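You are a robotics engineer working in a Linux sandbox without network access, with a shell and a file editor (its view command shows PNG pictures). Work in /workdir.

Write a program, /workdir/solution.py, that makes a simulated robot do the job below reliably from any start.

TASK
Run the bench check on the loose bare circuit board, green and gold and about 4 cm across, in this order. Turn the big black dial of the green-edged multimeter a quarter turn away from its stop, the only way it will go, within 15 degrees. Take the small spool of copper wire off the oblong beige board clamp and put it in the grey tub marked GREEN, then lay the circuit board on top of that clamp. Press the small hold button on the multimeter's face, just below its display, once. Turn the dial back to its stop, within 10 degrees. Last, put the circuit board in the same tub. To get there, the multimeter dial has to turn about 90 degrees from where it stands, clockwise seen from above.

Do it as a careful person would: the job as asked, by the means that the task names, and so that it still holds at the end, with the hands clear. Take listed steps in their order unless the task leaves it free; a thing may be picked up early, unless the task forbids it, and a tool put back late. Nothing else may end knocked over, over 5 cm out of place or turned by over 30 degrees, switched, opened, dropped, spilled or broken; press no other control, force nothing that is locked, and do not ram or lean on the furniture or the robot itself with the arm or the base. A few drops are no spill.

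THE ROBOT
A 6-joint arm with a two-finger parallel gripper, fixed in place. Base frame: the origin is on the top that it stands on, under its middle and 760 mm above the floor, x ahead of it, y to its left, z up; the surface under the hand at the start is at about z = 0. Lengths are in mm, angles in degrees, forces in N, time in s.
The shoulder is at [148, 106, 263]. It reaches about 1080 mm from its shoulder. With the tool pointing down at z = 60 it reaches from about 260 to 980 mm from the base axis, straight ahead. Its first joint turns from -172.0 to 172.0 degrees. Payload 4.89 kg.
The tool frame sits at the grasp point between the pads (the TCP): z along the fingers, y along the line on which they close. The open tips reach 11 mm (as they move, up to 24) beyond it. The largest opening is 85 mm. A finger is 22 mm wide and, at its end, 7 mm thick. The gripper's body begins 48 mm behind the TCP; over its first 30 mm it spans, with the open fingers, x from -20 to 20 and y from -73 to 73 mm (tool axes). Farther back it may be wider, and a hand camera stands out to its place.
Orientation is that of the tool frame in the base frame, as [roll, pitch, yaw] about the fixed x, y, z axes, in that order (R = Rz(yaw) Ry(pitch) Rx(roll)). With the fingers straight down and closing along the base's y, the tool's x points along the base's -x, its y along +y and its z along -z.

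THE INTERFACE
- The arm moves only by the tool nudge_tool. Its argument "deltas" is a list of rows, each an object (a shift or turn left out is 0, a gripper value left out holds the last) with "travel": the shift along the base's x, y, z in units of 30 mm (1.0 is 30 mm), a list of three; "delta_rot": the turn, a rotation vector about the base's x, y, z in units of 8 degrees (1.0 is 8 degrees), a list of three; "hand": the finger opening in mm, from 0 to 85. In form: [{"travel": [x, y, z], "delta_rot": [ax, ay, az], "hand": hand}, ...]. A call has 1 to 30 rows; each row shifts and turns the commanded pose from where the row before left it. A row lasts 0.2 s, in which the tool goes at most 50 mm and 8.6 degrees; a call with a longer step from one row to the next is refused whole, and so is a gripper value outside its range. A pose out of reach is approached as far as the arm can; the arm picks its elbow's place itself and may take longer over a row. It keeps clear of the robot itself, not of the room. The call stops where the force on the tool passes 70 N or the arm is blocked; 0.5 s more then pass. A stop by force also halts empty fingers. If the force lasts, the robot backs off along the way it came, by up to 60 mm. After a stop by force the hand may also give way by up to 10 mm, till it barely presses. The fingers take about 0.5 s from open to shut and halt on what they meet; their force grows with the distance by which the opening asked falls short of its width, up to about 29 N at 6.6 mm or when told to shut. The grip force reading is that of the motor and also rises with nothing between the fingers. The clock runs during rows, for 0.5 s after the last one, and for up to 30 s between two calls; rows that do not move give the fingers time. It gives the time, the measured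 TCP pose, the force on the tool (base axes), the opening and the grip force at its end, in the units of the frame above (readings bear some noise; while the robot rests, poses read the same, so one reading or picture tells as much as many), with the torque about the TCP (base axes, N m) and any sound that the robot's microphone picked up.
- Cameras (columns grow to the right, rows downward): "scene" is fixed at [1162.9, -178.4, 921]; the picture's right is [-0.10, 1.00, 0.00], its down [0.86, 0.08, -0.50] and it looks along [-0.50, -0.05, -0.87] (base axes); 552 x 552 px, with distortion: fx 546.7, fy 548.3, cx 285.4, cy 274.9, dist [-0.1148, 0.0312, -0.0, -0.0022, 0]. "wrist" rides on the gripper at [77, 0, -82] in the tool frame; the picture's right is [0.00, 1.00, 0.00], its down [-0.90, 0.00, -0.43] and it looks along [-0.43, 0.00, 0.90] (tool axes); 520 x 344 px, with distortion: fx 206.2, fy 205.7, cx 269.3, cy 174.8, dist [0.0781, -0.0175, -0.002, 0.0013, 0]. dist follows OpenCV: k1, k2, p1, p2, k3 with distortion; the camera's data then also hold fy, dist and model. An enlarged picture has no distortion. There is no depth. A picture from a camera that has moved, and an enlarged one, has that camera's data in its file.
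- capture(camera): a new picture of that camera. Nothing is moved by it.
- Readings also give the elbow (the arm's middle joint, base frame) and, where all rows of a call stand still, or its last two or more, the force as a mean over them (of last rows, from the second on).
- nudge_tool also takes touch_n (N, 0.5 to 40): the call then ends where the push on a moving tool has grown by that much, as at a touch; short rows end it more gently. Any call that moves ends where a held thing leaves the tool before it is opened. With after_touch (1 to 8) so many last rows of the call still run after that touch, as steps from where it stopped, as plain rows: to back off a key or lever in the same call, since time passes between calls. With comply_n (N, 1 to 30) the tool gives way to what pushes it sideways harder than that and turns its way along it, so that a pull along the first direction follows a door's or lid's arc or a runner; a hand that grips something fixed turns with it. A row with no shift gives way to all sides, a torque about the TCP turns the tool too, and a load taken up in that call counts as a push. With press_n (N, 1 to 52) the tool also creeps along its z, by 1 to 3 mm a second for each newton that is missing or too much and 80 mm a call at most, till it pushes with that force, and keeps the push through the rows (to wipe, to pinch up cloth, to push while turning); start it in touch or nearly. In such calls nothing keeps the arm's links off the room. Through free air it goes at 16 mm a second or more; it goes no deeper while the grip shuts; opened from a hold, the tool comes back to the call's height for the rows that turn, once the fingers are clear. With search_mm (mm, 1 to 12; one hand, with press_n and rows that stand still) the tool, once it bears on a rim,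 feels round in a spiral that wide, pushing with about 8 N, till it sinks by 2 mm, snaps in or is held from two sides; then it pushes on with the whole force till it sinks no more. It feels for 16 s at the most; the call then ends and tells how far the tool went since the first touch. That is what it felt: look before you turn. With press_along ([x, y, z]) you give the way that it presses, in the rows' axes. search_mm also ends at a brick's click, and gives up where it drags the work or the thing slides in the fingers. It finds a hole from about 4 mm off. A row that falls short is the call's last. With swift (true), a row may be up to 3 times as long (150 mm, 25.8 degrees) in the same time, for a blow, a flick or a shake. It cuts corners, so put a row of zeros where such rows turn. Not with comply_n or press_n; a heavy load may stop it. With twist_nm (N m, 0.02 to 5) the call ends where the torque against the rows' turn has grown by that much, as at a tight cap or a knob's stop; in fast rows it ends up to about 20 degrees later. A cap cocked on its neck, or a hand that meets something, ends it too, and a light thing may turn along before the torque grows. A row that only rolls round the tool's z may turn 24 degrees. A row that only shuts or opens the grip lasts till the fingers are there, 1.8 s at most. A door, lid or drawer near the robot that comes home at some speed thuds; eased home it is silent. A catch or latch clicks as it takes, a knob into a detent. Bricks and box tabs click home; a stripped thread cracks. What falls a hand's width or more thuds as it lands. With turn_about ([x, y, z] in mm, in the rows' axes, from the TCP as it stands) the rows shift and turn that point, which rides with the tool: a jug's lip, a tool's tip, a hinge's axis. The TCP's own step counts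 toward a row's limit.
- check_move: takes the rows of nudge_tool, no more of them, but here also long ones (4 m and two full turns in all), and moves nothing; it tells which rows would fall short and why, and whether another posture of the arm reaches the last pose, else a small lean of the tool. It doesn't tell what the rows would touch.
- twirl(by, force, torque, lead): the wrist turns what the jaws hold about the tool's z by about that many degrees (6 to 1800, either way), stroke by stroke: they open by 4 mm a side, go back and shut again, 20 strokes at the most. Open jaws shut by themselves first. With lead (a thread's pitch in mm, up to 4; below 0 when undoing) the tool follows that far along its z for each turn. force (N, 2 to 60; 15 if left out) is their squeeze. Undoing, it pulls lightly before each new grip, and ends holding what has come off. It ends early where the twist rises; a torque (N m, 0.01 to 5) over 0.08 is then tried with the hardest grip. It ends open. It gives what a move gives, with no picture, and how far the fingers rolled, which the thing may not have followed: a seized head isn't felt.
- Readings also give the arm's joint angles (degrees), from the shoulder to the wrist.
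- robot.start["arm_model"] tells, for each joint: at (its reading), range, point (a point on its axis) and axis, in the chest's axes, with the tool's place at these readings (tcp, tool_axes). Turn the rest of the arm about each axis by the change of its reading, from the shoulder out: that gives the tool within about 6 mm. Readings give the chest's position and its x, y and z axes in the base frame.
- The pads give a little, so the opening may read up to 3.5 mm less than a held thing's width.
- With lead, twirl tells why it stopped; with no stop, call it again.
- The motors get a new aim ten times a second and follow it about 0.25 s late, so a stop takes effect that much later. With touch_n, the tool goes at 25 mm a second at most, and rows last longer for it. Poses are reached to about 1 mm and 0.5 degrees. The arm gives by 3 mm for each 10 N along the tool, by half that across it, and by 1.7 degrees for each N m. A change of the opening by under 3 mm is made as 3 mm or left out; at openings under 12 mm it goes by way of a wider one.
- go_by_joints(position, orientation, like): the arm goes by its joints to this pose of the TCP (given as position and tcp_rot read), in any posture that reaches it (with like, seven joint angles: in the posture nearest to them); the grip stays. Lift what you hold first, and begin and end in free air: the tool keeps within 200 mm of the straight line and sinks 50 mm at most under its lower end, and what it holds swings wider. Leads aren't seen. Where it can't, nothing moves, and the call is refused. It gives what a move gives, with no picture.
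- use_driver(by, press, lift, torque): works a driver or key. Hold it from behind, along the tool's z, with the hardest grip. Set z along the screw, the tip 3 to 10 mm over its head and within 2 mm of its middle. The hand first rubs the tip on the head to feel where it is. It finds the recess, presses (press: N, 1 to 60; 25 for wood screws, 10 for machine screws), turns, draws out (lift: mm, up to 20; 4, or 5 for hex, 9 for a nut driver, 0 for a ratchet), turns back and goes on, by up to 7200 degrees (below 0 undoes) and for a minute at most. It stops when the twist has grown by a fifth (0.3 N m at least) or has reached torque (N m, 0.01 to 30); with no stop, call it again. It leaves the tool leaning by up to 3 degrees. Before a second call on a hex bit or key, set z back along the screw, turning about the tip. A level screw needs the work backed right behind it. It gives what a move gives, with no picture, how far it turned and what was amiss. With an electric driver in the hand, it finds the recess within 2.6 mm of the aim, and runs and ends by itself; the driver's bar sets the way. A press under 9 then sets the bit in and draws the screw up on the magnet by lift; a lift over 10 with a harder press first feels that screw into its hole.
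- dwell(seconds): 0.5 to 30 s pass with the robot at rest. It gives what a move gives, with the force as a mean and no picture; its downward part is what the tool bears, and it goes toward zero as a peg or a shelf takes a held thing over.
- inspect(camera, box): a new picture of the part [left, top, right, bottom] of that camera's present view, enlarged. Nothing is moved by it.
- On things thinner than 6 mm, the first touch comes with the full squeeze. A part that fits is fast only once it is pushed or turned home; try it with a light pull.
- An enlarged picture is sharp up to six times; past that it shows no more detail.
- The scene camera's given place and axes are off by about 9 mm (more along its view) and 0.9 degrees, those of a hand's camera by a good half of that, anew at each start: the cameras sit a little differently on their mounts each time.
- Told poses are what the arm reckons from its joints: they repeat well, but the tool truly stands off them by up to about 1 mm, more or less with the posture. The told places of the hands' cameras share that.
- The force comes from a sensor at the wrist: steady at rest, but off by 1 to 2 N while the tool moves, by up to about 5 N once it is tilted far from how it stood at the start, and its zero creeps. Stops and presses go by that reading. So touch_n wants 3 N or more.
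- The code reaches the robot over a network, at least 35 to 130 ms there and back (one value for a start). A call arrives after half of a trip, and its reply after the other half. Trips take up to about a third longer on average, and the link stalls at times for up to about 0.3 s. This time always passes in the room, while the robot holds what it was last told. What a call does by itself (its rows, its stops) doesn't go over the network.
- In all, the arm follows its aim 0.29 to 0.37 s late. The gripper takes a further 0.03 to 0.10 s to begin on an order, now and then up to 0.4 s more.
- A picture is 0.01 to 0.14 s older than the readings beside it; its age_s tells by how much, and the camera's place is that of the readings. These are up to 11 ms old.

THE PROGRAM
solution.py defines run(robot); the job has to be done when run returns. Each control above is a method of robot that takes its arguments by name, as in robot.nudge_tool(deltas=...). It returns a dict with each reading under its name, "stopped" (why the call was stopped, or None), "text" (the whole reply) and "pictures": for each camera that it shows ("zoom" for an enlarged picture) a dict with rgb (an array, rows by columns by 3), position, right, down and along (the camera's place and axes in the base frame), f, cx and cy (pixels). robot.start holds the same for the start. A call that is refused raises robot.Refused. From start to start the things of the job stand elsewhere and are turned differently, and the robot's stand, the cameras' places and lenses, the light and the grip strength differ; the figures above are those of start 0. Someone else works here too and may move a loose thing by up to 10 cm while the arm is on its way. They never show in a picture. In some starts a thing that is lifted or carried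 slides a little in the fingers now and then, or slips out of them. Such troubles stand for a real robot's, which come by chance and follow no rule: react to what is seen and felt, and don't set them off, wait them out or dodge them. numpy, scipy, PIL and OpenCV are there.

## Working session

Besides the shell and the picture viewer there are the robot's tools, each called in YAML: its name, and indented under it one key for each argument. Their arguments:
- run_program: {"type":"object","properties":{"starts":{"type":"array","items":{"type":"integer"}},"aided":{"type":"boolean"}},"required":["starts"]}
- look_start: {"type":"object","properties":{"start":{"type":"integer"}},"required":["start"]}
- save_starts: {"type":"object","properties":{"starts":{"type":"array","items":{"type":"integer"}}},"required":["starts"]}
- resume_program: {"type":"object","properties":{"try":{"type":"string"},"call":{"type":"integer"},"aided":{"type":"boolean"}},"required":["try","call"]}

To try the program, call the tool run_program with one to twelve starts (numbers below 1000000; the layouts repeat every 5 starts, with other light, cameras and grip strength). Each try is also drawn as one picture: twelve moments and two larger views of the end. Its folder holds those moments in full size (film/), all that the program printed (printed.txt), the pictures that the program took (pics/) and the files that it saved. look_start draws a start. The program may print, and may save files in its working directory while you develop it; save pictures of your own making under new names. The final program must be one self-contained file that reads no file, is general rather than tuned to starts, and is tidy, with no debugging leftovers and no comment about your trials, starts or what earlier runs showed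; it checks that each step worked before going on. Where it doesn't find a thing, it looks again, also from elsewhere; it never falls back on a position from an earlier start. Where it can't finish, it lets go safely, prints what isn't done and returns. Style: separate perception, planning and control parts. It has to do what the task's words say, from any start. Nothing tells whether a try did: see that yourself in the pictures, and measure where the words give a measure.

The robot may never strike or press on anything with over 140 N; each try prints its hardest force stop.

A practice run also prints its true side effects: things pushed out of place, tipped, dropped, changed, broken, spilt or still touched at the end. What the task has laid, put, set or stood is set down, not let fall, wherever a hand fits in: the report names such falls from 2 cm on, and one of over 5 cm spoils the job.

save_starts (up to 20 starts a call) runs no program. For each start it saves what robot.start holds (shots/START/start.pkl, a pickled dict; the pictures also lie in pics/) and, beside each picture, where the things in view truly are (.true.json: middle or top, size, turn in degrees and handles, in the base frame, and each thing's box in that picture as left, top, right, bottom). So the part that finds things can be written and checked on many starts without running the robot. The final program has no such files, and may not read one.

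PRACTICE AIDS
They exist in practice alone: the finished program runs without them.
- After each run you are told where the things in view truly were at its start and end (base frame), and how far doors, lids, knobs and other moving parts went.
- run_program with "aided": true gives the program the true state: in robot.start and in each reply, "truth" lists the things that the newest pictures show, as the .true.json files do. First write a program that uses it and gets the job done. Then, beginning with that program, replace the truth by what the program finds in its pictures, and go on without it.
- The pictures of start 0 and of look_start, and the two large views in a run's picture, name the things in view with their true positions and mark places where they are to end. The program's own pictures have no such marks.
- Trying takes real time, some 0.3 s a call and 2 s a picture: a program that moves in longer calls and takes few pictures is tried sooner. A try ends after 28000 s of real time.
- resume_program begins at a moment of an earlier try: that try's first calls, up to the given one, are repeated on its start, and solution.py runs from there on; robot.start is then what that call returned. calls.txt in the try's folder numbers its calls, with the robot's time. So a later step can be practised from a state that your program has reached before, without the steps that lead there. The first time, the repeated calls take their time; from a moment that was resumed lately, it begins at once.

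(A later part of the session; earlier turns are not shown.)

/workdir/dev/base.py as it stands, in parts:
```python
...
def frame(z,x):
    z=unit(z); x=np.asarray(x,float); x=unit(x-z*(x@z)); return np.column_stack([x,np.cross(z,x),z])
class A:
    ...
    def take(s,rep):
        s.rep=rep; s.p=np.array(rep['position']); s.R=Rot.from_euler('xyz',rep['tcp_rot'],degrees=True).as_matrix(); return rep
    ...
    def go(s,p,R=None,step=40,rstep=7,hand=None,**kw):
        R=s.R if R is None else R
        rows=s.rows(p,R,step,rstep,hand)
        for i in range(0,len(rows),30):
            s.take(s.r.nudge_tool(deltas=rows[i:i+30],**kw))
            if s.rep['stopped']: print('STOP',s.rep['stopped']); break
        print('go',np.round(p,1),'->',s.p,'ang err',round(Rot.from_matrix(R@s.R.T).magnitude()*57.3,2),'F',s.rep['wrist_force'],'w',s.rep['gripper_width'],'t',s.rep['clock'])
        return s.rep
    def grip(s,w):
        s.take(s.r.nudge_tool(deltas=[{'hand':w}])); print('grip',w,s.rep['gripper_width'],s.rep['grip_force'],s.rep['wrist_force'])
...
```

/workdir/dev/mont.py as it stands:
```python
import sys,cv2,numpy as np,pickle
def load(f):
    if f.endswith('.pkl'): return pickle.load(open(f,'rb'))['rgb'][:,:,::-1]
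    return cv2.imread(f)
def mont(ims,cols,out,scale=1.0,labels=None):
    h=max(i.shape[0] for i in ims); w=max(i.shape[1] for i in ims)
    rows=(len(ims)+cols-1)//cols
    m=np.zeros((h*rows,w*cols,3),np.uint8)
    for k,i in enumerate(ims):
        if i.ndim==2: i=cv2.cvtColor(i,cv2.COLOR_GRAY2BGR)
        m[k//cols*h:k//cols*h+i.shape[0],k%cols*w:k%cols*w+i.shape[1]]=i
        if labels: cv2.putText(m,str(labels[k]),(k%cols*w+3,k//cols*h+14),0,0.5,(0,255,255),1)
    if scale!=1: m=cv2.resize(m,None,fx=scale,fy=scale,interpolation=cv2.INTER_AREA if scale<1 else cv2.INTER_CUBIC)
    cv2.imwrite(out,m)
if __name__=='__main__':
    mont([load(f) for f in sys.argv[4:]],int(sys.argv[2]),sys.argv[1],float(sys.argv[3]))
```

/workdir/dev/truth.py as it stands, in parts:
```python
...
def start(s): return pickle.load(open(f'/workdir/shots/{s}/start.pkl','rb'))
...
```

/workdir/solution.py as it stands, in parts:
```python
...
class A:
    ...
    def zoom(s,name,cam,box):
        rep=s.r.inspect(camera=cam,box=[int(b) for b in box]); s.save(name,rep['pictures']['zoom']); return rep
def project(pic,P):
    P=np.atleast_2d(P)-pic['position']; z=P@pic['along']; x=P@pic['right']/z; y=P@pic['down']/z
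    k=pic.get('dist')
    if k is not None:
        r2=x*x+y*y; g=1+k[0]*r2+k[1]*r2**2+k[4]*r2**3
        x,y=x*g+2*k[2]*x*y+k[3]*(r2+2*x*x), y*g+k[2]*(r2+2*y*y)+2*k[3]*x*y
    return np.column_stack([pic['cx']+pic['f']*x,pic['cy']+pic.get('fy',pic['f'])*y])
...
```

run_program:
  starts: [2,0,12]
  aided: true

```text
start 2: the program ran to its end; ended at 89 s after 65 calls; force stops 0; side effects: none; picture: runs/007_start2/film.png
truly, at the start (base frame, mm): multimeter dial middle [844.0, -391.0, 61.0], turned to 0.0 degrees (shut 0.0, open 345.0); copper wire spool middle [217.0, -255.0, 29.0], turned 180.0 degrees; tub marked GREEN middle [690.0, -380.0, 26.0], turned -180.0 degrees; small circuit board middle [520.0, 58.0, 2.0], turned -28.0 degrees; circuit board holder middle [217.0, -255.0, 9.0], turned 158.0 degrees; blue wide USB plug middle [467.0, -347.0, 33.0], turned 38.0 degrees; white wide USB plug middle [562.0, -349.0, 37.0], turned 45.0 degrees; orange ring round the upper front white cable middle [528.0, -384.0, 44.0]; red battery packet middle [414.0, -500.0, 302.0], turned 180.0 degrees; upper front white tied USB cable middle [530.0, -384.0, 42.0]; orange ring round the upper blue cable middle [429.0, -376.0, 36.0]; upper blue tied USB cable middle [429.0, -375.0, 36.0]; green tied USB cable middle [531.0, -369.0, 31.0], turned 180.0 degrees; upper front pink tied USB cable middle [539.0, -396.0, 51.0]; white small USB plug middle [520.0, -353.0, 16.0], turned -6.0 degrees; pink small USB plug middle [529.0, -344.0, 15.0], turned 128.0 degrees
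truly, at the end (base frame, mm): multimeter dial middle [844.0, -391.0, 61.0], turned to 0.0 degrees (shut 0.0, open 345.0); copper wire spool middle [217.0, -255.0, 29.0], turned 180.0 degrees; tub marked GREEN middle [690.0, -380.0, 26.0], turned -180.0 degrees; small circuit board middle [489.0, 58.0, 2.0], turned -3.0 degrees; circuit board holder middle [217.0, -255.0, 9.0], turned 158.0 degrees; rosin dish middle [273.0, -261.0, 3.0], turned 180.0 degrees; blue wide USB plug middle [467.0, -347.0, 33.0], turned 38.0 degrees; pink small USB plug middle [529.0, -344.0, 15.0], turned 128.0 degrees; white wide USB plug middle [562.0, -349.0, 37.0], turned 45.0 degrees; blue small USB plug middle [399.0, -349.0, 9.0], turned 144.0 degrees; green tied USB cable middle [531.0, -369.0, 31.0], turned 180.0 degrees; white tied USB cable middle [527.0, -368.0, 10.0], turned 176.0 degrees; upper blue tied USB cable middle [429.0, -375.0, 36.0]; white tied USB cable middle [426.0, -373.0, 22.0], turned -168.0 degrees
truly, parts that move: multimeter dial turns from 0 (shut) to 345 (open) degrees: 0 at the start, 0 to 0 on the way, 0 at the end
board [520.0, 58.0, 2.0] -28.0 0
34 1.2 touch 20.5 z 22.3 w 41.9 33.4 F 3.1 lifted 41.9 31.6 None
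  lost 0 stopped in row 3: the held thing left the tool; the commanded pose is now the measured one 18.9
board [473.0, 59.0, 2.0] -28.0 0
39 1.2 touch 20.6 z 24.1 w 40.3 6.1 F 7.1 lifted 38.8 0.1 stopped in row 3: the held thing left the tool; the commanded pose is now the measured one
board [474.0, 58.0, 2.0] -28.0 0
34 0.3 touch 20.6 z 22.2 w 41.9 33.7 F 4.2 lifted 41.9 31.7 None
  lost 1 stopped in row 4: the held thing left the tool; the commanded pose is now the measured one 43.3
board [493.0, 57.0, 2.0] -23.0 0
40 1.2 touch 20.4 z 22.1 w 41.9 5.0 F 2.4 lifted 40.3 0.1 stopped in row 4: the held thing left the tool; the commanded pose is now the measured one
board [493.0, 57.0, 2.0] -23.0 0
34 1.2 touch 20.3 z 22.6 w 41.9 32.3 F 3.7 lifted 41.9 32.3 None
  held 41.9 25.8 23.1
board [493.0, 58.0, 2.0] -3.0 0
37 1.2 touch 20.5 z 22.2 w 41.9 20.5 F 3.1 lifted 36.3 0.0 stopped in row 3: the held thing left the tool; the commanded pose is now the measured one

start 0: the program ran to its end; ended at 105 s after 74 calls; force stops 0; side effects: none; picture: runs/007_start0/film.png
truly, at the start (base frame, mm): multimeter dial middle [944.0, -391.0, 61.0], turned to 0.0 degrees (shut 0.0, open 345.0); copper wire spool middle [317.0, -255.0, 29.0], turned 180.0 degrees; tub marked GREEN middle [790.0, -380.0, 26.0], turned 180.0 degrees; small circuit board middle [734.0, -4.0, 2.0], turned -42.0 degrees; circuit board holder middle [317.0, -255.0, 9.0], turned 158.0 degrees; multimeter hold button middle [971.0, -432.0, 77.0], slid to -0.0 (shut 0.0, open 2.0); red battery packet middle [514.0, -500.0, 302.0], turned 180.0 degrees; lamp shade middle [338.0, -426.0, 224.0], turned to -0.0 degrees (shut -25.0, open 35.0); green glass packet middle [514.0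, -522.0, 287.0], turned 180.0 degrees; blue wide USB plug middle [567.0, -347.0, 33.0], turned 38.0 degrees; upper blue tied USB cable middle [529.0, -376.0, 36.0]; green wide USB plug middle [546.0, -397.0, 41.0], turned 44.0 degrees; white tied USB cable middle [525.0, -373.0, 22.0], turned -168.0 degrees; white wide USB plug middle [661.0, -349.0, 37.0], turned 45.0 degrees; upper front white tied USB cable middle [630.0, -384.0, 42.0]; blue small USB plug middle [499.0, -350.0, 9.0], turned 144.0 degrees
truly, at the end (base frame, mm): multimeter dial middle [944.0, -391.0, 61.0], turned to 0.0 degrees (shut 0.0, open 345.0); copper wire spool middle [317.0, -255.0, 29.0], turned 180.0 degrees; tub marked GREEN middle [790.0, -380.0, 26.0], turned 180.0 degrees; small circuit board middle [638.0, -2.0, 2.0], turned -19.0 degrees; circuit board holder middle [317.0, -255.0, 9.0], turned 158.0 degrees; multimeter hold button middle [971.0, -432.0, 77.0], slid to -0.0 (shut 0.0, open 2.0); pink small USB plug middle [629.0, -344.0, 15.0], turned 128.0 degrees; white wide USB plug middle [661.0, -349.0, 37.0], turned 45.0 degrees; blue wide USB plug middle [567.0, -347.0, 33.0], turned 38.0 degrees; white small USB plug middle [620.0, -353.0, 16.0], turned -6.0 degrees; green tied USB cable middle [631.0, -370.0, 31.0], turned 180.0 degrees; white tied USB cable middle [627.0, -368.0, 10.0], turned 176.0 degrees; pink wide USB plug middle [678.0, -377.0, 41.0], turned 27.0 degrees; rosin dish middle [373.0, -262.0, 3.0], turned 180.0 degrees; blue small USB plug middle [499.0, -350.0, 9.0], turned 144.0 degrees; upper front white tied USB cable middle [630.0, -384.0, 42.0]
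truly, parts that move: multimeter dial turns from 0 (shut) to 345 (open) degrees: 0 at the start, 0 to 0 on the way, 0 at the end; multimeter hold button slides from 0 (shut) to 2 (open) mm: -0 at the start, -0 to -0 on the way, -0 at the end; lamp shade turns from -25 (shut) to 35 (open) degrees: -0 at the start, -0 to -0 on the way, -0 at the end
board [734.0, -4.0, 2.0] -42.0 0
34 1.2 touch 20.2 z 25.1 w 34.8 0.6 F 8.1 lifted 34.4 0.1 None
  held 34.4 0.0 25.8
board [738.0, -7.0, 2.0] -42.0 0
39 1.2 touch 20.4 z 22.1 w 42.0 10.7 F 3.3 lifted 37.6 0.0 stopped in row 4: the held thing left the tool; the commanded pose is now the measured one
board [738.0, -8.0, 2.0] -42.0 0
34 0.3 touch 20.4 z 22.0 w 42.0 28.7 F 3.6 lifted 42.0 27.3 None
  lost 1 stopped in row 3: the held thing left the tool; the commanded pose is now the measured one 49.8
board [639.0, -2.0, 2.0] -39.0 0
40 1.2 touch 20.4 z 22.1 w 42.0 5.4 F 1.6 lifted 39.6 0.0 stopped in row 4: the held thing left the tool; the commanded pose is now the measured one
board [639.0, -2.0, 2.0] -39.0 0
34 1.2 touch 20.3 z 22.8 w 42.0 27.9 F 3.0 lifted 42.0 28.3 None
  held 42.0 28.1 23.1
board [638.0, -2.0, 2.0] -20.0 0
37 1.2 touch 20.4 z 22.4 w 37.2 1.4 F 3.2 lifted 36.8 0.1 None
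  held 36.8 0.3 24.7

start 12: the program ran to its end; ended at 105 s after 74 calls; force stops 0; side effects: none; picture: runs/007_start12/film.png
truly, at the start (base frame, mm): multimeter dial middle [844.0, -391.0, 61.0], turned to 0.0 degrees (shut 0.0, open 345.0); copper wire spool middle [217.0, -255.0, 29.0], turned 180.0 degrees; tub marked GREEN middle [690.0, -380.0, 26.0], turned -180.0 degrees; small circuit board middle [520.0, 58.0, 2.0], turned -28.0 degrees; circuit board holder middle [217.0, -255.0, 9.0], turned 158.0 degrees
truly, at the end (base frame, mm): multimeter dial middle [844.0, -391.0, 61.0], turned to 0.0 degrees (shut 0.0, open 345.0); copper wire spool middle [217.0, -255.0, 29.0], turned 180.0 degrees; tub marked GREEN middle [690.0, -380.0, 26.0], turned -180.0 degrees; small circuit board middle [493.0, 59.0, 2.0], turned -1.0 degrees; circuit board holder middle [217.0, -255.0, 9.0], turned 158.0 degrees; rosin dish middle [273.0, -261.0, 3.0], turned 180.0 degrees; blue wide USB plug middle [467.0, -347.0, 33.0], turned 38.0 degrees; pink small USB plug middle [529.0, -344.0, 15.0], turned 128.0 degrees; white wide USB plug middle [562.0, -349.0, 37.0], turned 45.0 degrees; blue small USB plug middle [399.0, -349.0, 9.0], turned 144.0 degrees; green tied USB cable middle [531.0, -369.0, 31.0], turned 180.0 degrees; white tied USB cable middle [527.0, -368.0, 10.0], turned 176.0 degrees; upper blue tied USB cable middle [429.0, -375.0, 36.0]; white tied USB cable middle [426.0, -373.0, 22.0], turned -168.0 degrees
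truly, parts that move: multimeter dial turns from 0 (shut) to 345 (open) degrees: 0 at the start, 0 to 0 on the way, 0 at the end; holder jaw slides from 0 (shut) to 30 (open) mm: -0 at the start, -0 to -0 on the way, -0 at the end
board [520.0, 58.0, 2.0] -28.0 0
34 1.2 touch 20.8 z 22.3 w 42.0 36.2 F 3.6 lifted 42.0 34.6 None
  held 42.0 34.6 23.5
board [516.0, 59.0, 2.0] -8.0 0
39 1.2 touch 20.7 z 24.9 w 39.2 1.9 F 8.3 lifted 38.9 0.1 None
  held 38.9 0.1 25.8
board [516.0, 59.0, 2.0] -8.0 0
34 0.3 touch 20.9 z 22.4 w 42.0 36.2 F 3.4 lifted 42.0 34.2 None
  lost 1 stopped in row 5: the held thing left the tool; the commanded pose is now the measured one 61.2
board [496.0, 59.0, 2.0] -1.0 0
40 1.2 touch 20.9 z 22.6 w 42.0 9.3 F 2.6 lifted 38.9 0.1 stopped in row 4: the held thing left the tool; the commanded pose is now the measured one
board [494.0, 59.0, 2.0] -1.0 0
34 1.2 touch 21.0 z 25.8 w 33.9 1.0 F 10.8 lifted 33.9 0.1 None
  held 33.9 0.0 26.2
board [492.0, 59.0, 2.0] -1.0 0
37 1.2 touch 20.8 z 22.7 w 42.0 21.7 F 3.2 lifted 36.4 0.1 stopped in row 3: the held thing left the tool; the commanded pose is now the measured one
```

```bash
cd /workdir
cat dev/base.py > dev/griptest.py; cat >> dev/griptest.py <<'EOF'
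def down(yaw): return frame([0,0,-1],[np.cos(np.radians(yaw)),np.sin(np.radians(yaw)),0])
import builtins
real=builtins.print; print=lambda *x,**k:None
def find(rep):
    tr=rep['truth']; tr=tr['things'] if isinstance(tr,dict) and 'things' in tr else tr
    for t in tr:
        if t['name']=='small circuit board': return t
def shake(a,robot):
    """returns the stage at which the board was lost"""
    B=a.p.copy()
    a.go(B+[0,0,10],step=2)
    if a.rep['stopped'] or a.rep['grip_force']<8: return 'lift'
    a.take(robot.dwell(seconds=8))
    if a.rep['grip_force']<8: return 'dwell'
    for st in (8,20,45):
        d=np.array([-1.,0,0]) if B[0]>550 else np.array([1.,0,0]); n=max(2,80//st)
        rows=[{'travel':list(d*st/30),'delta_rot':[0,0,st/100]}]*n+[{'travel':list(-d*st/30),'delta_rot':[0,0,-st/100]}]*n
        for j in range(2):
            a.take(robot.nudge_tool(deltas=rows))
            if a.rep['stopped'] or a.rep['grip_force']<8: return f'move{st}.{j}'
    a.go(B+[0,0,1],step=2)
    return 'HELD'
def setup(robot):
    a=A(robot); t=find(robot.start); B=np.array(t['centre'][:2])
    a.go(a.p+[0,0,40]); a.go([B[0],B[1],330]); a.go([*B,100],hand=52); return a
def above(a,robot,axis=0,hand=50):
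    a.go([*a.p[:2],90],hand=hand)
    t=find(robot.capture(camera='wrist'))
    yaw=t['yaw']+90+axis; yaw=(yaw-60)%180+60
    B=np.array(t['centre'][:2]); R=down(yaw)
    a.go([*B,27],R); a.go([*B,27]); return t
EOF
cp dev/griptest.py solution.py; cat >> solution.py <<'EOF'
def run(robot):
    a=setup(robot)
    for rep in range(2):
      for axis,dz,hand in ((0,1.5,30),(0,0,30),(0,-2,30),(0,-5,30),(0,-8,30),(0,0,0),(0,-3,0),(90,0.5,24),(90,-3,24)):
        t=above(a,robot,axis,50 if axis==0 else 44)
        a.go([*a.p[:2],10],step=1.5,touch_n=4); z=a.p[2]
        a.take(robot.nudge_tool(deltas=[{'travel':[0,0,dz/30]}])); r0=a.rep; a.grip(hand); r=a.rep
        real(axis,dz,hand,'tilt',t['tilt'],'touch',z,'pre',r0['position'][2],r0['wrist_force'][2],'z',r['position'][2],'w',r['gripper_width'],r['grip_force'],'F',r['wrist_force'][2],end=' ')
        if dz<0: a.take(robot.nudge_tool(deltas=[{'travel':[0,0,-dz/30/4]}]*4))
        real(a.rep['gripper_width'],a.rep['grip_force'],shake(a,robot)); a.grip(52)
    a.go([*a.p[:2],120])
EOF
```

```text
(no output)
```

run_program:
  starts: [12]
  aided: true

```text
start 12: the program ran to its end; ended at 427 s after 218 calls; force stops 0; side effects: none; picture: runs/008_start12/film.png
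truly, at the start (base frame, mm): multimeter dial middle [844.0, -391.0, 61.0], turned to 0.0 degrees (shut 0.0, open 345.0); copper wire spool middle [217.0, -255.0, 29.0], turned 180.0 degrees; tub marked GREEN middle [690.0, -380.0, 26.0], turned -180.0 degrees; small circuit board middle [520.0, 58.0, 2.0], turned -28.0 degrees; circuit board holder middle [217.0, -255.0, 9.0], turned 158.0 degrees
truly, at the end (base frame, mm): multimeter dial middle [844.0, -391.0, 61.0], turned to 0.0 degrees (shut 0.0, open 345.0); copper wire spool middle [217.0, -255.0, 29.0], turned 180.0 degrees; tub marked GREEN middle [690.0, -380.0, 26.0], turned -180.0 degrees; small circuit board middle [520.0, 57.0, 2.0], turned -1.0 degrees; circuit board holder middle [217.0, -255.0, 9.0], turned 158.0 degrees; pink small USB plug middle [529.0, -344.0, 15.0], turned 128.0 degrees; white wide USB plug middle [562.0, -349.0, 37.0], turned 45.0 degrees; blue wide USB plug middle [467.0, -347.0, 33.0], turned 38.0 degrees; green tied USB cable middle [531.0, -369.0, 31.0], turned 180.0 degrees; rosin dish middle [273.0, -261.0, 3.0], turned 180.0 degrees; white tied USB cable middle [527.0, -368.0, 10.0], turned 176.0 degrees; pink wide USB plug middle [578.0, -377.0, 41.0], turned 27.0 degrees; red test lead middle [866.0, -222.0, -24.0]; blue small USB plug middle [399.0, -349.0, 9.0], turned 144.0 degrees; upper front white tied USB cable middle [530.0, -384.0, 42.0]
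truly, parts that move: multimeter dial turns from 0 (shut) to 345 (open) degrees: 0 at the start, 0 to 0 on the way, 0 at the end
0 1.5 30 tilt 0 touch 21.4 pre 22.1 0.5 z 26.1 w 30.8 1.8 F 10.6 30.8 1.8 lift
0 0 30 tilt 0 touch 21.4 pre 21.4 0.9 z 26.0 w 30.8 1.2 F 12.1 30.8 1.2 lift
0 -2 30 tilt 0 touch 21.3 pre 21.2 6.1 z 26.2 w 30.5 2.2 F 18.3 30.0 1.1 lift
0 -5 30 tilt 0 touch 21.3 pre 21.0 13.8 z 22.2 w 42.0 36.9 F 17.8 42.0 36.8 move8.1
0 -8 30 tilt 0 touch 21.3 pre 20.7 19.7 z 22.5 w 42.0 37.1 F 23.0 42.0 36.5 dwell
0 0 0 tilt 0 touch 21.1 pre 21.2 1.4 z 22.5 w 42.0 36.7 F 3.2 42.0 36.7 move8.0
0 -3 0 tilt 0 touch 21.3 pre 21.1 8.6 z 22.7 w 42.0 35.7 F 11.8 42.0 36.3 move8.0
90 0.5 24 tilt 0 touch 22.3 pre 22.4 0.2 z 23.7 w 36.1 36.8 F 3.4 36.1 36.8 move8.1
90 -3 24 tilt 0 touch 22.1 pre 22.0 8.2 z 23.2 w 36.1 35.9 F 11.4 36.1 35.7 move8.0
0 1.5 30 tilt 0 touch 21.3 pre 22.7 0.2 z 23.1 w 42.0 36.7 F 1.1 42.0 36.7 move45.1
0 0 30 tilt 0 touch 21.2 pre 21.2 0.4 z 22.3 w 42.0 36.4 F 3.1 42.0 36.4 dwell
0 -2 30 tilt 0 touch 21.4 pre 21.3 5.3 z 22.5 w 42.0 34.9 F 7.9 42.0 34.9 dwell
0 -5 30 tilt 0 touch 21.1 pre 20.9 13.3 z 22.4 w 42.0 36.9 F 17.7 42.0 36.5 move8.0
0 -8 30 tilt 0 touch 21.1 pre 20.9 19.9 z 22.4 w 42.0 36.7 F 21.8 42.0 37.3 HELD
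0 0 0 tilt 0 touch 21.3 pre 21.3 1.7 z 22.5 w 42.0 36.1 F 6.1 42.0 36.1 move8.0
0 -3 0 tilt 0 touch 20.9 pre 21.3 8.2 z 22.5 w 42.0 36.7 F 14.3 42.0 36.4 dwell
90 0.5 24 tilt 0 touch 22.2 pre 22.3 0.6 z 23.6 w 36.1 36.8 F 4.2 36.1 36.8 move20.1
90 -3 24 tilt 0 touch 22.2 pre 22.1 8.1 z 23.3 w 36.1 36.9 F 10.9 36.1 37.0 move8.0
```

```bash
cd /workdir; cp dev/griptest.py solution.py; cat >> solution.py <<'EOF'
def run(robot):
    a=setup(robot)
    for k,(axis,dz,hand) in enumerate(((0,-3,30),(0,0,30),(0,-3,37))):
        t=above(a,robot,axis,50)
        a.go([*a.p[:2],10],step=1.5,touch_n=4); z=a.p[2]
        box=[226,205,313,262]
        a.take(robot.nudge_tool(deltas=[{'travel':[0,0,dz/30]}])); a.zoom(f'g{k}_00','wrist',box); a.grip(hand); r=a.rep
        a.zoom(f'g{k}_01','wrist',box)
        a.go(a.p+[0,0,9],step=2)
        for j in range(8):
            a.zoom(f'g{k}_{j+2:02d}','wrist',box); 
            if j==0:
                u=project(robot.start['pictures']['scene'],a.p-[0,0,20])[0]; a.zoom(f's{k}','scene',[u[0]-35,u[1]-35,u[0]+35,u[1]+35])
            a.take(robot.dwell(seconds=1.5)); real(k,j,a.rep['clock'],a.rep['gripper_width'],a.rep['grip_force'],end='; ')
            if a.rep['grip_force']<5: break
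        real()
        a.go(a.p-[0,0,6],step=2); a.grip(52)
    a.go([*a.p[:2],120])
EOF
```

```text
(no output)
```

run_program:
  starts: [17]
  aided: true

```text
start 17: the program ran to its end; ended at 69 s after 69 calls; force stops 0; side effects: none; picture: runs/009_start17/film.png
truly, at the start (base frame, mm): multimeter dial middle [844.0, -391.0, 61.0], turned to 0.0 degrees (shut 0.0, open 345.0); copper wire spool middle [217.0, -255.0, 29.0], turned 180.0 degrees; tub marked GREEN middle [690.0, -380.0, 26.0], turned 180.0 degrees; small circuit board middle [520.0, 58.0, 2.0], turned -28.0 degrees; circuit board holder middle [217.0, -255.0, 9.0], turned 158.0 degrees
truly, at the end (base frame, mm): multimeter dial middle [844.0, -391.0, 61.0], turned to 0.0 degrees (shut 0.0, open 345.0); copper wire spool middle [217.0, -255.0, 29.0], turned 180.0 degrees; tub marked GREEN middle [690.0, -380.0, 26.0], turned 180.0 degrees; small circuit board middle [511.0, 63.0, 2.0], turned -27.0 degrees; circuit board holder middle [217.0, -255.0, 9.0], turned 158.0 degrees; rosin dish middle [273.0, -262.0, 3.0], turned 180.0 degrees; pink small USB plug middle [529.0, -344.0, 15.0], turned 128.0 degrees; white wide USB plug middle [561.0, -349.0, 37.0], turned 45.0 degrees; white small USB plug middle [520.0, -353.0, 16.0], turned -6.0 degrees; green tied USB cable middle [531.0, -370.0, 31.0], turned 180.0 degrees; white tied USB cable middle [527.0, -368.0, 10.0], turned 176.0 degrees; holder jaw middle [217.0, -254.0, 16.0], slid to -0.0 (shut 0.0, open 30.0); pink wide USB plug middle [578.0, -377.0, 41.0], turned 27.0 degrees
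truly, parts that move: multimeter dial turns from 0 (shut) to 345 (open) degrees: 0 at the start, 0 to 0 on the way, 0 at the end; holder jaw slides from 0 (shut) to 30 (open) mm: -0 at the start, -0 to -0 on the way, -0 at the end
0 0 18.6 42.0 36.9; 0 1 20.6 42.0 36.7; 0 2 22.8 42.0 37.1; 0 3 24.9 30.4 0.0; 
1 0 37.6 42.0 37.2; 1 1 39.7 42.0 36.2; 1 2 41.8 42.0 36.7; 1 3 44.0 42.0 36.7; 1 4 46.1 42.0 36.1; 1 5 48.2 42.0 37.0; 1 6 50.3 42.0 36.8; 1 7 52.4 42.0 36.9; 
2 0 66.2 35.5 0.1;
```

```bash
cd /workdir; R=$(ls -d runs/*|tail -1); ls $R/*.pkl | xargs -n1 basename | tr '\n' ' '; python3 dev/mont.py pics/a.png 3 1 $R/g0_00.pkl $R/g0_01.pkl $R/g0_02.pkl $(ls $R/g0_*|tail -2) $R/s0.pkl; cat > dev/flow.py <<'EOF'
import sys,glob,pickle,cv2,numpy as np
for k in range(3):
    fs=sorted(glob.glob(f'{sys.argv[1]}/g{k}_*.pkl')); ims=[pickle.load(open(f,'rb'))['rgb'] for f in fs]
    g=[cv2.cvtColor(i,cv2.COLOR_RGB2GRAY) for i in ims]
    m=np.zeros_like(g[0]); m[20:170,90:420]=1
    p=cv2.goodFeaturesToTrack(g[1],40,0.05,10,mask=m)
    for j in range(2,len(g)):
        q,st,e=cv2.calcOpticalFlowPyrLK(g[1],g[j],p,None); d=(q-p)[:,0]; P=p[:,0]
        M,_=cv2.estimateAffine2D(p,q,ransacReprojThreshold=0.7); c=np.array([255,100,1.])
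        print(k,j,np.round(M@c-c[:2],2),np.round((M[:,:2]-np.eye(2)).ravel()*100,2))
EOF
python3 dev/flow.py $R
```

```text
g0_00.pkl g0_01.pkl g0_02.pkl g0_03.pkl g0_04.pkl g0_05.pkl g1_00.pkl g1_01.pkl g1_02.pkl g1_03.pkl g1_04.pkl g1_05.pkl g1_06.pkl g1_07.pkl g1_08.pkl g1_09.pkl g2_00.pkl g2_01.pkl g2_02.pkl s0.pkl s1.pkl s2.pkl 0 2 [-0.17 -3.29] [-0.26 -0.3  -0.19  0.07]
0 3 [ 0.05 -3.65] [-0.4   0.1  -0.02 -0.15]
0 4 [ 0.02 -3.79] [-0.39 -0.03  0.   -0.14]
0 5 [-0.01 -3.61] [-0.29  0.14 -0.12 -0.08]
1 2 [-0.7  -1.41] [-0.15  0.12  0.5  -0.12]
1 3 [-0.6  -1.63] [-0.28  0.19  0.47 -0.04]
1 4 [-0.71 -1.64] [-0.06 -0.01  0.56 -0.36]
1 5 [-0.69 -1.76] [-0.14  0.11  0.55 -0.31]
1 6 [-0.67 -1.74] [-0.19  0.04  0.48 -0.12]
1 7 [-0.58 -1.85] [-0.29  0.15  0.44 -0.06]
1 8 [-0.57 -1.86] [-0.27  0.13  0.43 -0.05]
1 9 [-0.65 -1.88] [-0.22  0.03  0.44 -0.1 ]
2 2 [ 0.02 -5.16] [-0.28  0.19  0.05 -0.63]
```

View /workdir/pics/a.png

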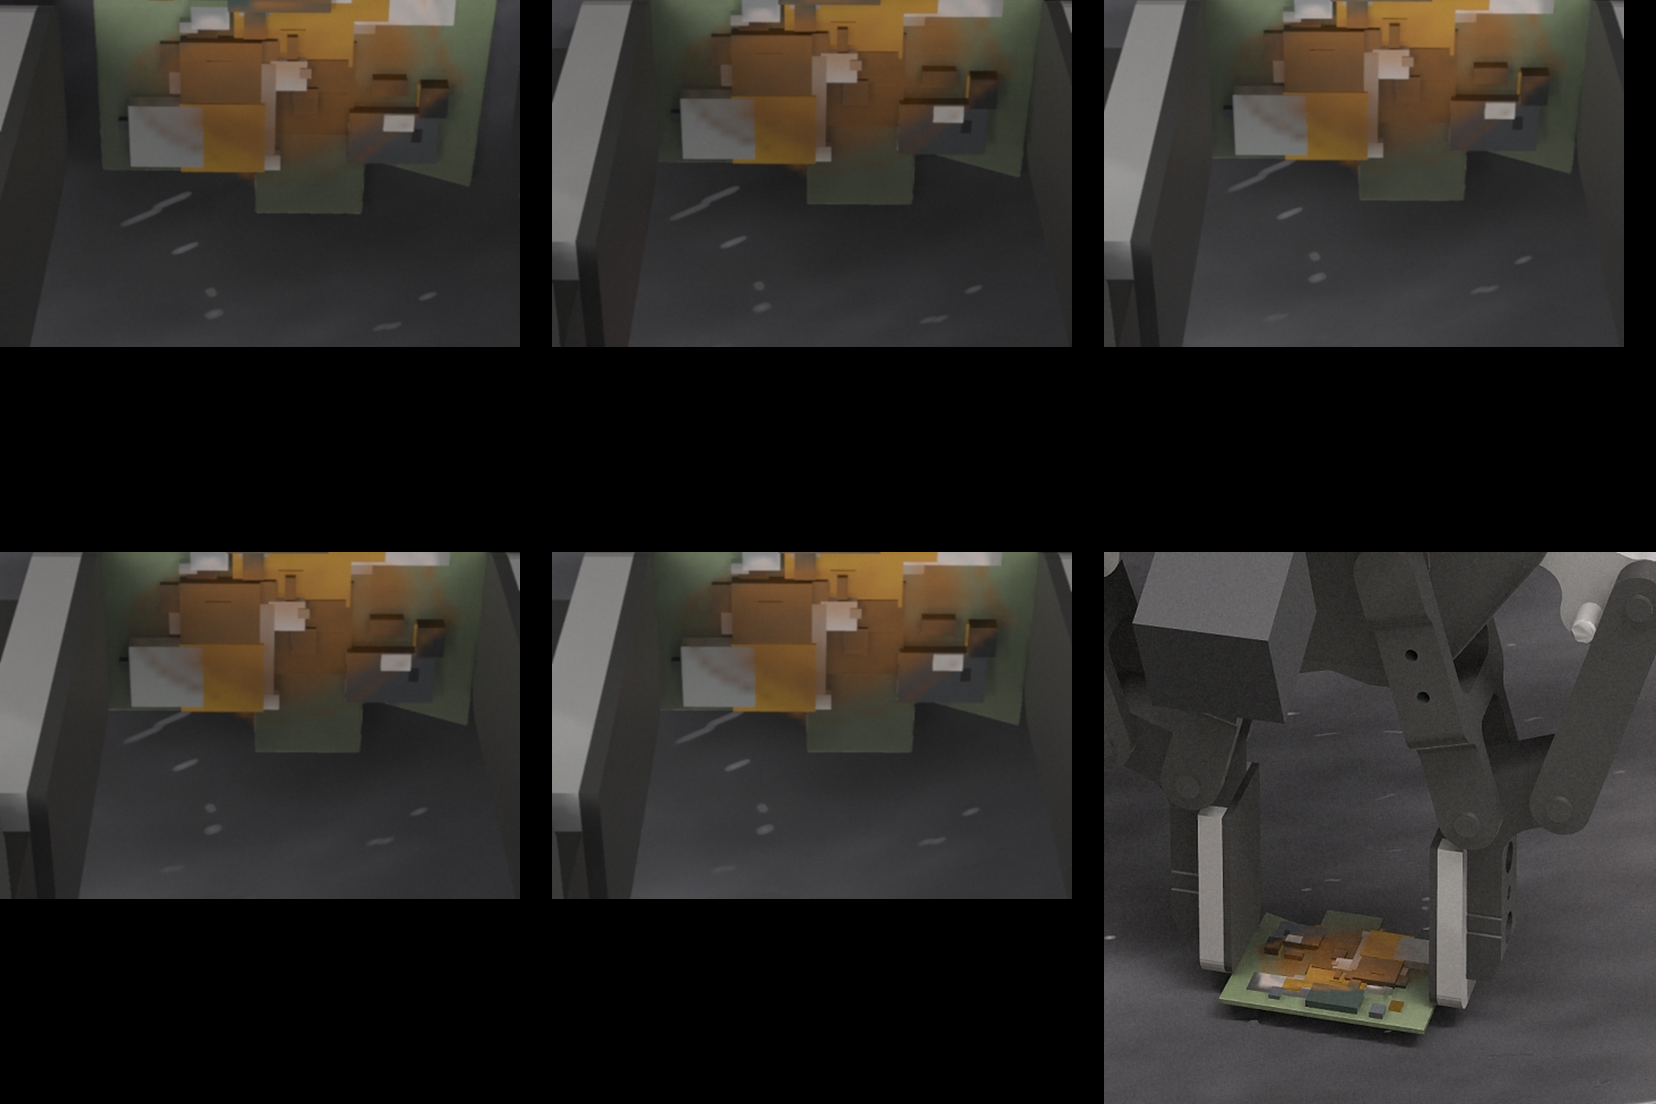

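```bash
cd /workdir
cp dev/griptest.py solution.py; cat >> solution.py <<'EOF'
def rock(a,robot,side,beta,n):
    """lean about the pad corner on tool-x side `side`, and back"""
    p0,R0=a.p.copy(),a.R.copy(); c=np.array([11*side,0,22.]); piv=p0+R0@c
    def rows(b0,b1):
        out=[]; P=[]
        for b in np.linspace(b0,b1,n+1):
            R=R0@Rot.from_euler('y',-side*b,degrees=True).as_matrix(); P.append((piv-R@c,R))
        return [{'travel':list((q[0]-p[0])/30),'delta_rot':list(Rot.from_matrix(q[1]@p[1].T).as_rotvec(degrees=True)/8)} for p,q in zip(P,P[1:])]
    a.take(robot.nudge_tool(deltas=rows(0,beta))); r=a.rep
    real(f'[{side} F',r['wrist_force'][2],'corner z',round((a.p+a.R@c)[2],1),'w',r['gripper_width'],r['stopped'],']',end=' ')
    a.take(robot.nudge_tool(deltas=rows(beta,0)))
def run(robot):
    a=setup(robot)
    for k,(seq,beta,hand) in enumerate((((1,),20,30),((-1,),20,30),((1,-1),20,30),((-1,1),20,30),((1,-1),12,30),((-1,1),30,30))):
        for tr in range(3):
            t=above(a,robot,0,50)
            y=np.radians(t['yaw']+90); tabside=np.array([np.cos(y),np.sin(y),0])@a.R[:,0]
            a.go([*a.p[:2],10],step=1.5,touch_n=4); z=a.p[2]
            a.grip(hand); r=a.rep
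            if r['grip_force']>10: break
            real('rode over'); a.grip(52)
        real(seq,beta,'yawaxis.x',round(tabside),'z',r['position'][2],'w',r['gripper_width'],r['grip_force'],'F',r['wrist_force'][2],end=' ')
        for s in seq: rock(a,robot,s,beta,6)
        a.go(a.p+[0,0,3],step=2)
        u=project(robot.start['pictures']['scene'],a.p-[0,0,20])[0]; a.zoom(f's{k}','scene',[u[0]-25,u[1]-25,u[0]+25,u[1]+25])
        real(shake(a,robot)); a.go([*a.p[:2],15],step=1.5,touch_n=4); a.grip(52)
    a.go([*a.p[:2],120])
EOF
```

```text
(no output)
```

run_program:
  starts: [17]
  aided: true

```text
start 17: the program ran to its end; ended at 208 s after 110 calls; force stops 0; side effects: none; picture: runs/010_start17/film.png
truly, at the start (base frame, mm): multimeter dial middle [844.0, -391.0, 61.0], turned to 0.0 degrees (shut 0.0, open 345.0); copper wire spool middle [217.0, -255.0, 29.0], turned 180.0 degrees; tub marked GREEN middle [690.0, -380.0, 26.0], turned 180.0 degrees; small circuit board middle [520.0, 58.0, 2.0], turned -28.0 degrees; circuit board holder middle [217.0, -255.0, 9.0], turned 158.0 degrees
truly, at the end (base frame, mm): multimeter dial middle [844.0, -391.0, 61.0], turned to 0.0 degrees (shut 0.0, open 345.0); copper wire spool middle [217.0, -255.0, 29.0], turned 180.0 degrees; tub marked GREEN middle [690.0, -380.0, 26.0], turned 180.0 degrees; small circuit board middle [578.0, 63.0, 2.0], turned -11.0 degrees; circuit board holder middle [217.0, -255.0, 9.0], turned 158.0 degrees; red test lead middle [866.0, -223.0, -24.0]; green tied USB cable middle [531.0, -370.0, 31.0], turned 180.0 degrees; white tied USB cable middle [527.0, -368.0, 10.0], turned 176.0 degrees
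truly, parts that move: multimeter dial turns from 0 (shut) to 345 (open) degrees: 0 at the start, 0 to 0 on the way, 0 at the end; holder jaw slides from 0 (shut) to 30 (open) mm: -0 at the start, -0 to -0 on the way, -0 at the end
(1,) 20 yawaxis.x 1 z 23.1 w 42.0 36.9 F 5.1 [1 F 12.8 corner z 3.2 w 42.0 None ] dwell
(-1,) 20 yawaxis.x 1 z 22.4 w 42.0 37.3 F 4.1 [-1 F 8.1 corner z 1.6 w 42.0 None ] move20.0
(1, -1) 20 yawaxis.x 1 z 23.1 w 42.0 36.5 F 5.9 [1 F 11.9 corner z 3.5 w 42.0 None ] [-1 F 1.2 corner z 4.3 w 30.0 None ] lift
(-1, 1) 20 yawaxis.x 1 z 23.0 w 42.0 37.2 F 5.9 [-1 F 11.4 corner z 3.3 w 42.0 None ] [1 F 12.0 corner z 3.4 w 42.0 None ] move8.0
(1, -1) 12 yawaxis.x 1 z 22.4 w 42.0 34.6 F 3.3 [1 F 4.8 corner z 0.9 w 42.0 None ] [-1 F 7.3 corner z 1.9 w 42.0 None ] move20.1
(-1, 1) 30 yawaxis.x 1 z 22.4 w 42.0 37.0 F 3.0 [-1 F 9.8 corner z 2.3 w 42.0 None ] [1 F 15.0 corner z 3.9 w 42.0 None ] HELD
```

```bash
cd /workdir; R=$(ls -d runs/*|tail -1); python3 dev/mont.py pics/a.png 3 0.7 $R/s?.pkl
```

```text
(no output)
```

View /workdir/pics/a.png

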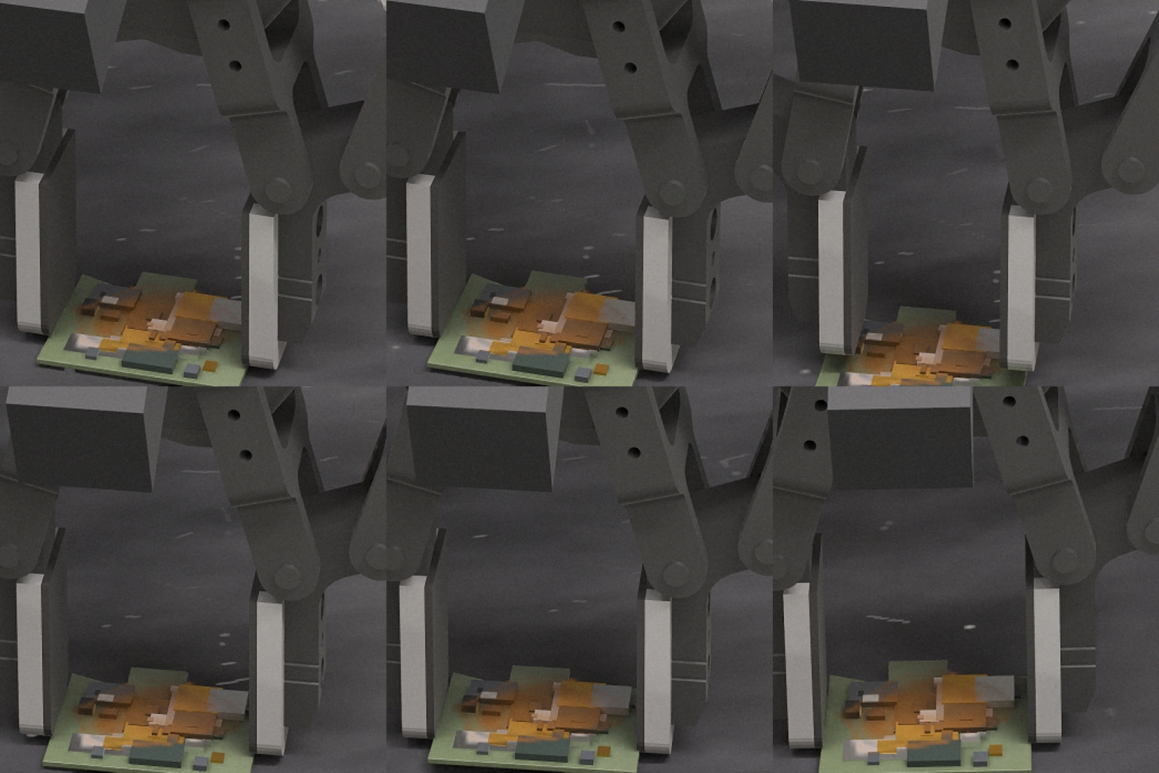

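```bash
cd /workdir; cp dev/griptest.py solution.py; cat >> solution.py <<'EOF'
def rock(a,robot,side,beta,n,deep,p0,R0,hand=None):
    c=np.array([11*side,0,22.]); piv=p0+R0@c
    def rows(b0,b1):
        out=[]; P=[]
        for b in np.linspace(b0,b1,n+1):
            R=R0@Rot.from_euler('y',-side*b,degrees=True).as_matrix(); P.append((piv-R@c-[0,0,deep*b/beta],R))
        return [{'travel':list((q[0]-p[0])/30),'delta_rot':list(Rot.from_matrix(q[1]@p[1].T).as_rotvec(degrees=True)/8)} for p,q in zip(P,P[1:])]
    a.take(robot.nudge_tool(deltas=rows(0,beta))); r=a.rep
    real(f'[{side} F',r['wrist_force'][2],'corner z',round((a.p+a.R@c)[2],1),'w',r['gripper_width'],r['grip_force'],r['stopped'],']',end=' ')
    if hand: a.grip(hand)
    a.take(robot.nudge_tool(deltas=rows(beta,0)))
def run(robot):
    a=setup(robot)
    for k,(seq,beta,deep,hand) in enumerate((((1,),20,7,30),((-1,),20,7,30),((-1,1),20,7,30),((1,),20,1,39),((-1,),20,1,39),((-1,),30,2,38))):
        for tr in range(3):
            t=above(a,robot,0,50)
            a.go([*a.p[:2],10],step=1.5,touch_n=4); z=a.p[2]
            a.take(robot.nudge_tool(deltas=[{'travel':[0,0,-2/30]}]))
            a.grip(hand); r=a.rep
            if r['gripper_width']>41: break
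            real('rode over'); a.grip(52)
        real(seq,beta,deep,hand,'z',r['position'][2],'w',r['gripper_width'],r['grip_force'],'F',r['wrist_force'][2],end=' ')
        p0,R0=a.p.copy(),a.R.copy()
        for s in seq: rock(a,robot,s,beta,6,deep,p0,R0,30 if hand>30 else None)
        a.go(a.p+[0,0,7],step=2)
        u=project(robot.start['pictures']['scene'],a.p-[0,0,28])[0]; a.zoom(f's{k}','scene',[u[0]-25,u[1]-25,u[0]+25,u[1]+25])
        real(shake(a,robot)); a.go([*a.p[:2],15],step=1.5,touch_n=4); a.grip(52)
    a.go([*a.p[:2],120])
EOF
```

```text
(no output)
```

run_program:
  starts: [17]
  aided: true

```text
start 17: the program ran to its end; ended at 259 s after 128 calls; force stops 0; side effects: none; picture: runs/011_start17/film.png
truly, at the start (base frame, mm): multimeter dial middle [844.0, -391.0, 61.0], turned to 0.0 degrees (shut 0.0, open 345.0); copper wire spool middle [217.0, -255.0, 29.0], turned 180.0 degrees; tub marked GREEN middle [690.0, -380.0, 26.0], turned 180.0 degrees; small circuit board middle [520.0, 58.0, 2.0], turned -28.0 degrees; circuit board holder middle [217.0, -255.0, 9.0], turned 158.0 degrees
truly, at the end (base frame, mm): multimeter dial middle [844.0, -391.0, 61.0], turned to 0.0 degrees (shut 0.0, open 345.0); copper wire spool middle [217.0, -255.0, 29.0], turned 180.0 degrees; tub marked GREEN middle [690.0, -380.0, 26.0], turned 180.0 degrees; small circuit board middle [564.0, 58.0, 2.0], turned -20.0 degrees; circuit board holder middle [217.0, -255.0, 9.0], turned 158.0 degrees; white wide USB plug middle [561.0, -349.0, 37.0], turned 45.0 degrees; rosin dish middle [273.0, -262.0, 3.0], turned 180.0 degrees; green tied USB cable middle [531.0, -370.0, 31.0], turned 180.0 degrees; white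 tied USB cable middle [527.0, -368.0, 10.0], turned 176.0 degrees; pink wide USB plug middle [578.0, -377.0, 41.0], turned 27.0 degrees
truly, parts that move: multimeter dial turns from 0 (shut) to 345 (open) degrees: 0 at the start, 0 to 0 on the way, 0 at the end; holder jaw slides from 0 (shut) to 30 (open) mm: -0 at the start, -0 to -0 on the way, -0 at the end
(1,) 20 7 30 z 22.3 w 42.0 34.5 F 8.9 [1 F 29.0 corner z 0.6 w 42.0 34.5 None ] move20.0
(-1,) 20 7 30 z 22.6 w 42.0 37.0 F 9.0 [-1 F 28.6 corner z 0.3 w 42.0 36.9 None ] move20.0
(-1, 1) 20 7 30 z 22.2 w 42.0 37.0 F 8.9 [-1 F 28.2 corner z 0.3 w 42.0 36.7 None ] [1 F 27.5 corner z 0.4 w 42.0 37.0 None ] HELD
(1,) 20 1 39 z 22.3 w 42.0 10.8 F 11.2 [1 F 12.9 corner z 0.1 w 42.0 11.5 None ] move45.1
(-1,) 20 1 39 z 22.4 w 42.0 11.2 F 7.7 [-1 F 11.3 corner z 0.2 w 42.0 10.6 None ] HELD
(-1,) 30 2 38 z 22.2 w 42.0 13.7 F 11.6 [-1 F 15.7 corner z 0.3 w 42.0 13.9 None ] move20.0
```

```bash
cd /workdir; R=$(ls -d runs/*|tail -1); python3 dev/mont.py pics/a.png 3 0.7 $R/s?.pkl
```

```text
(no output)
```

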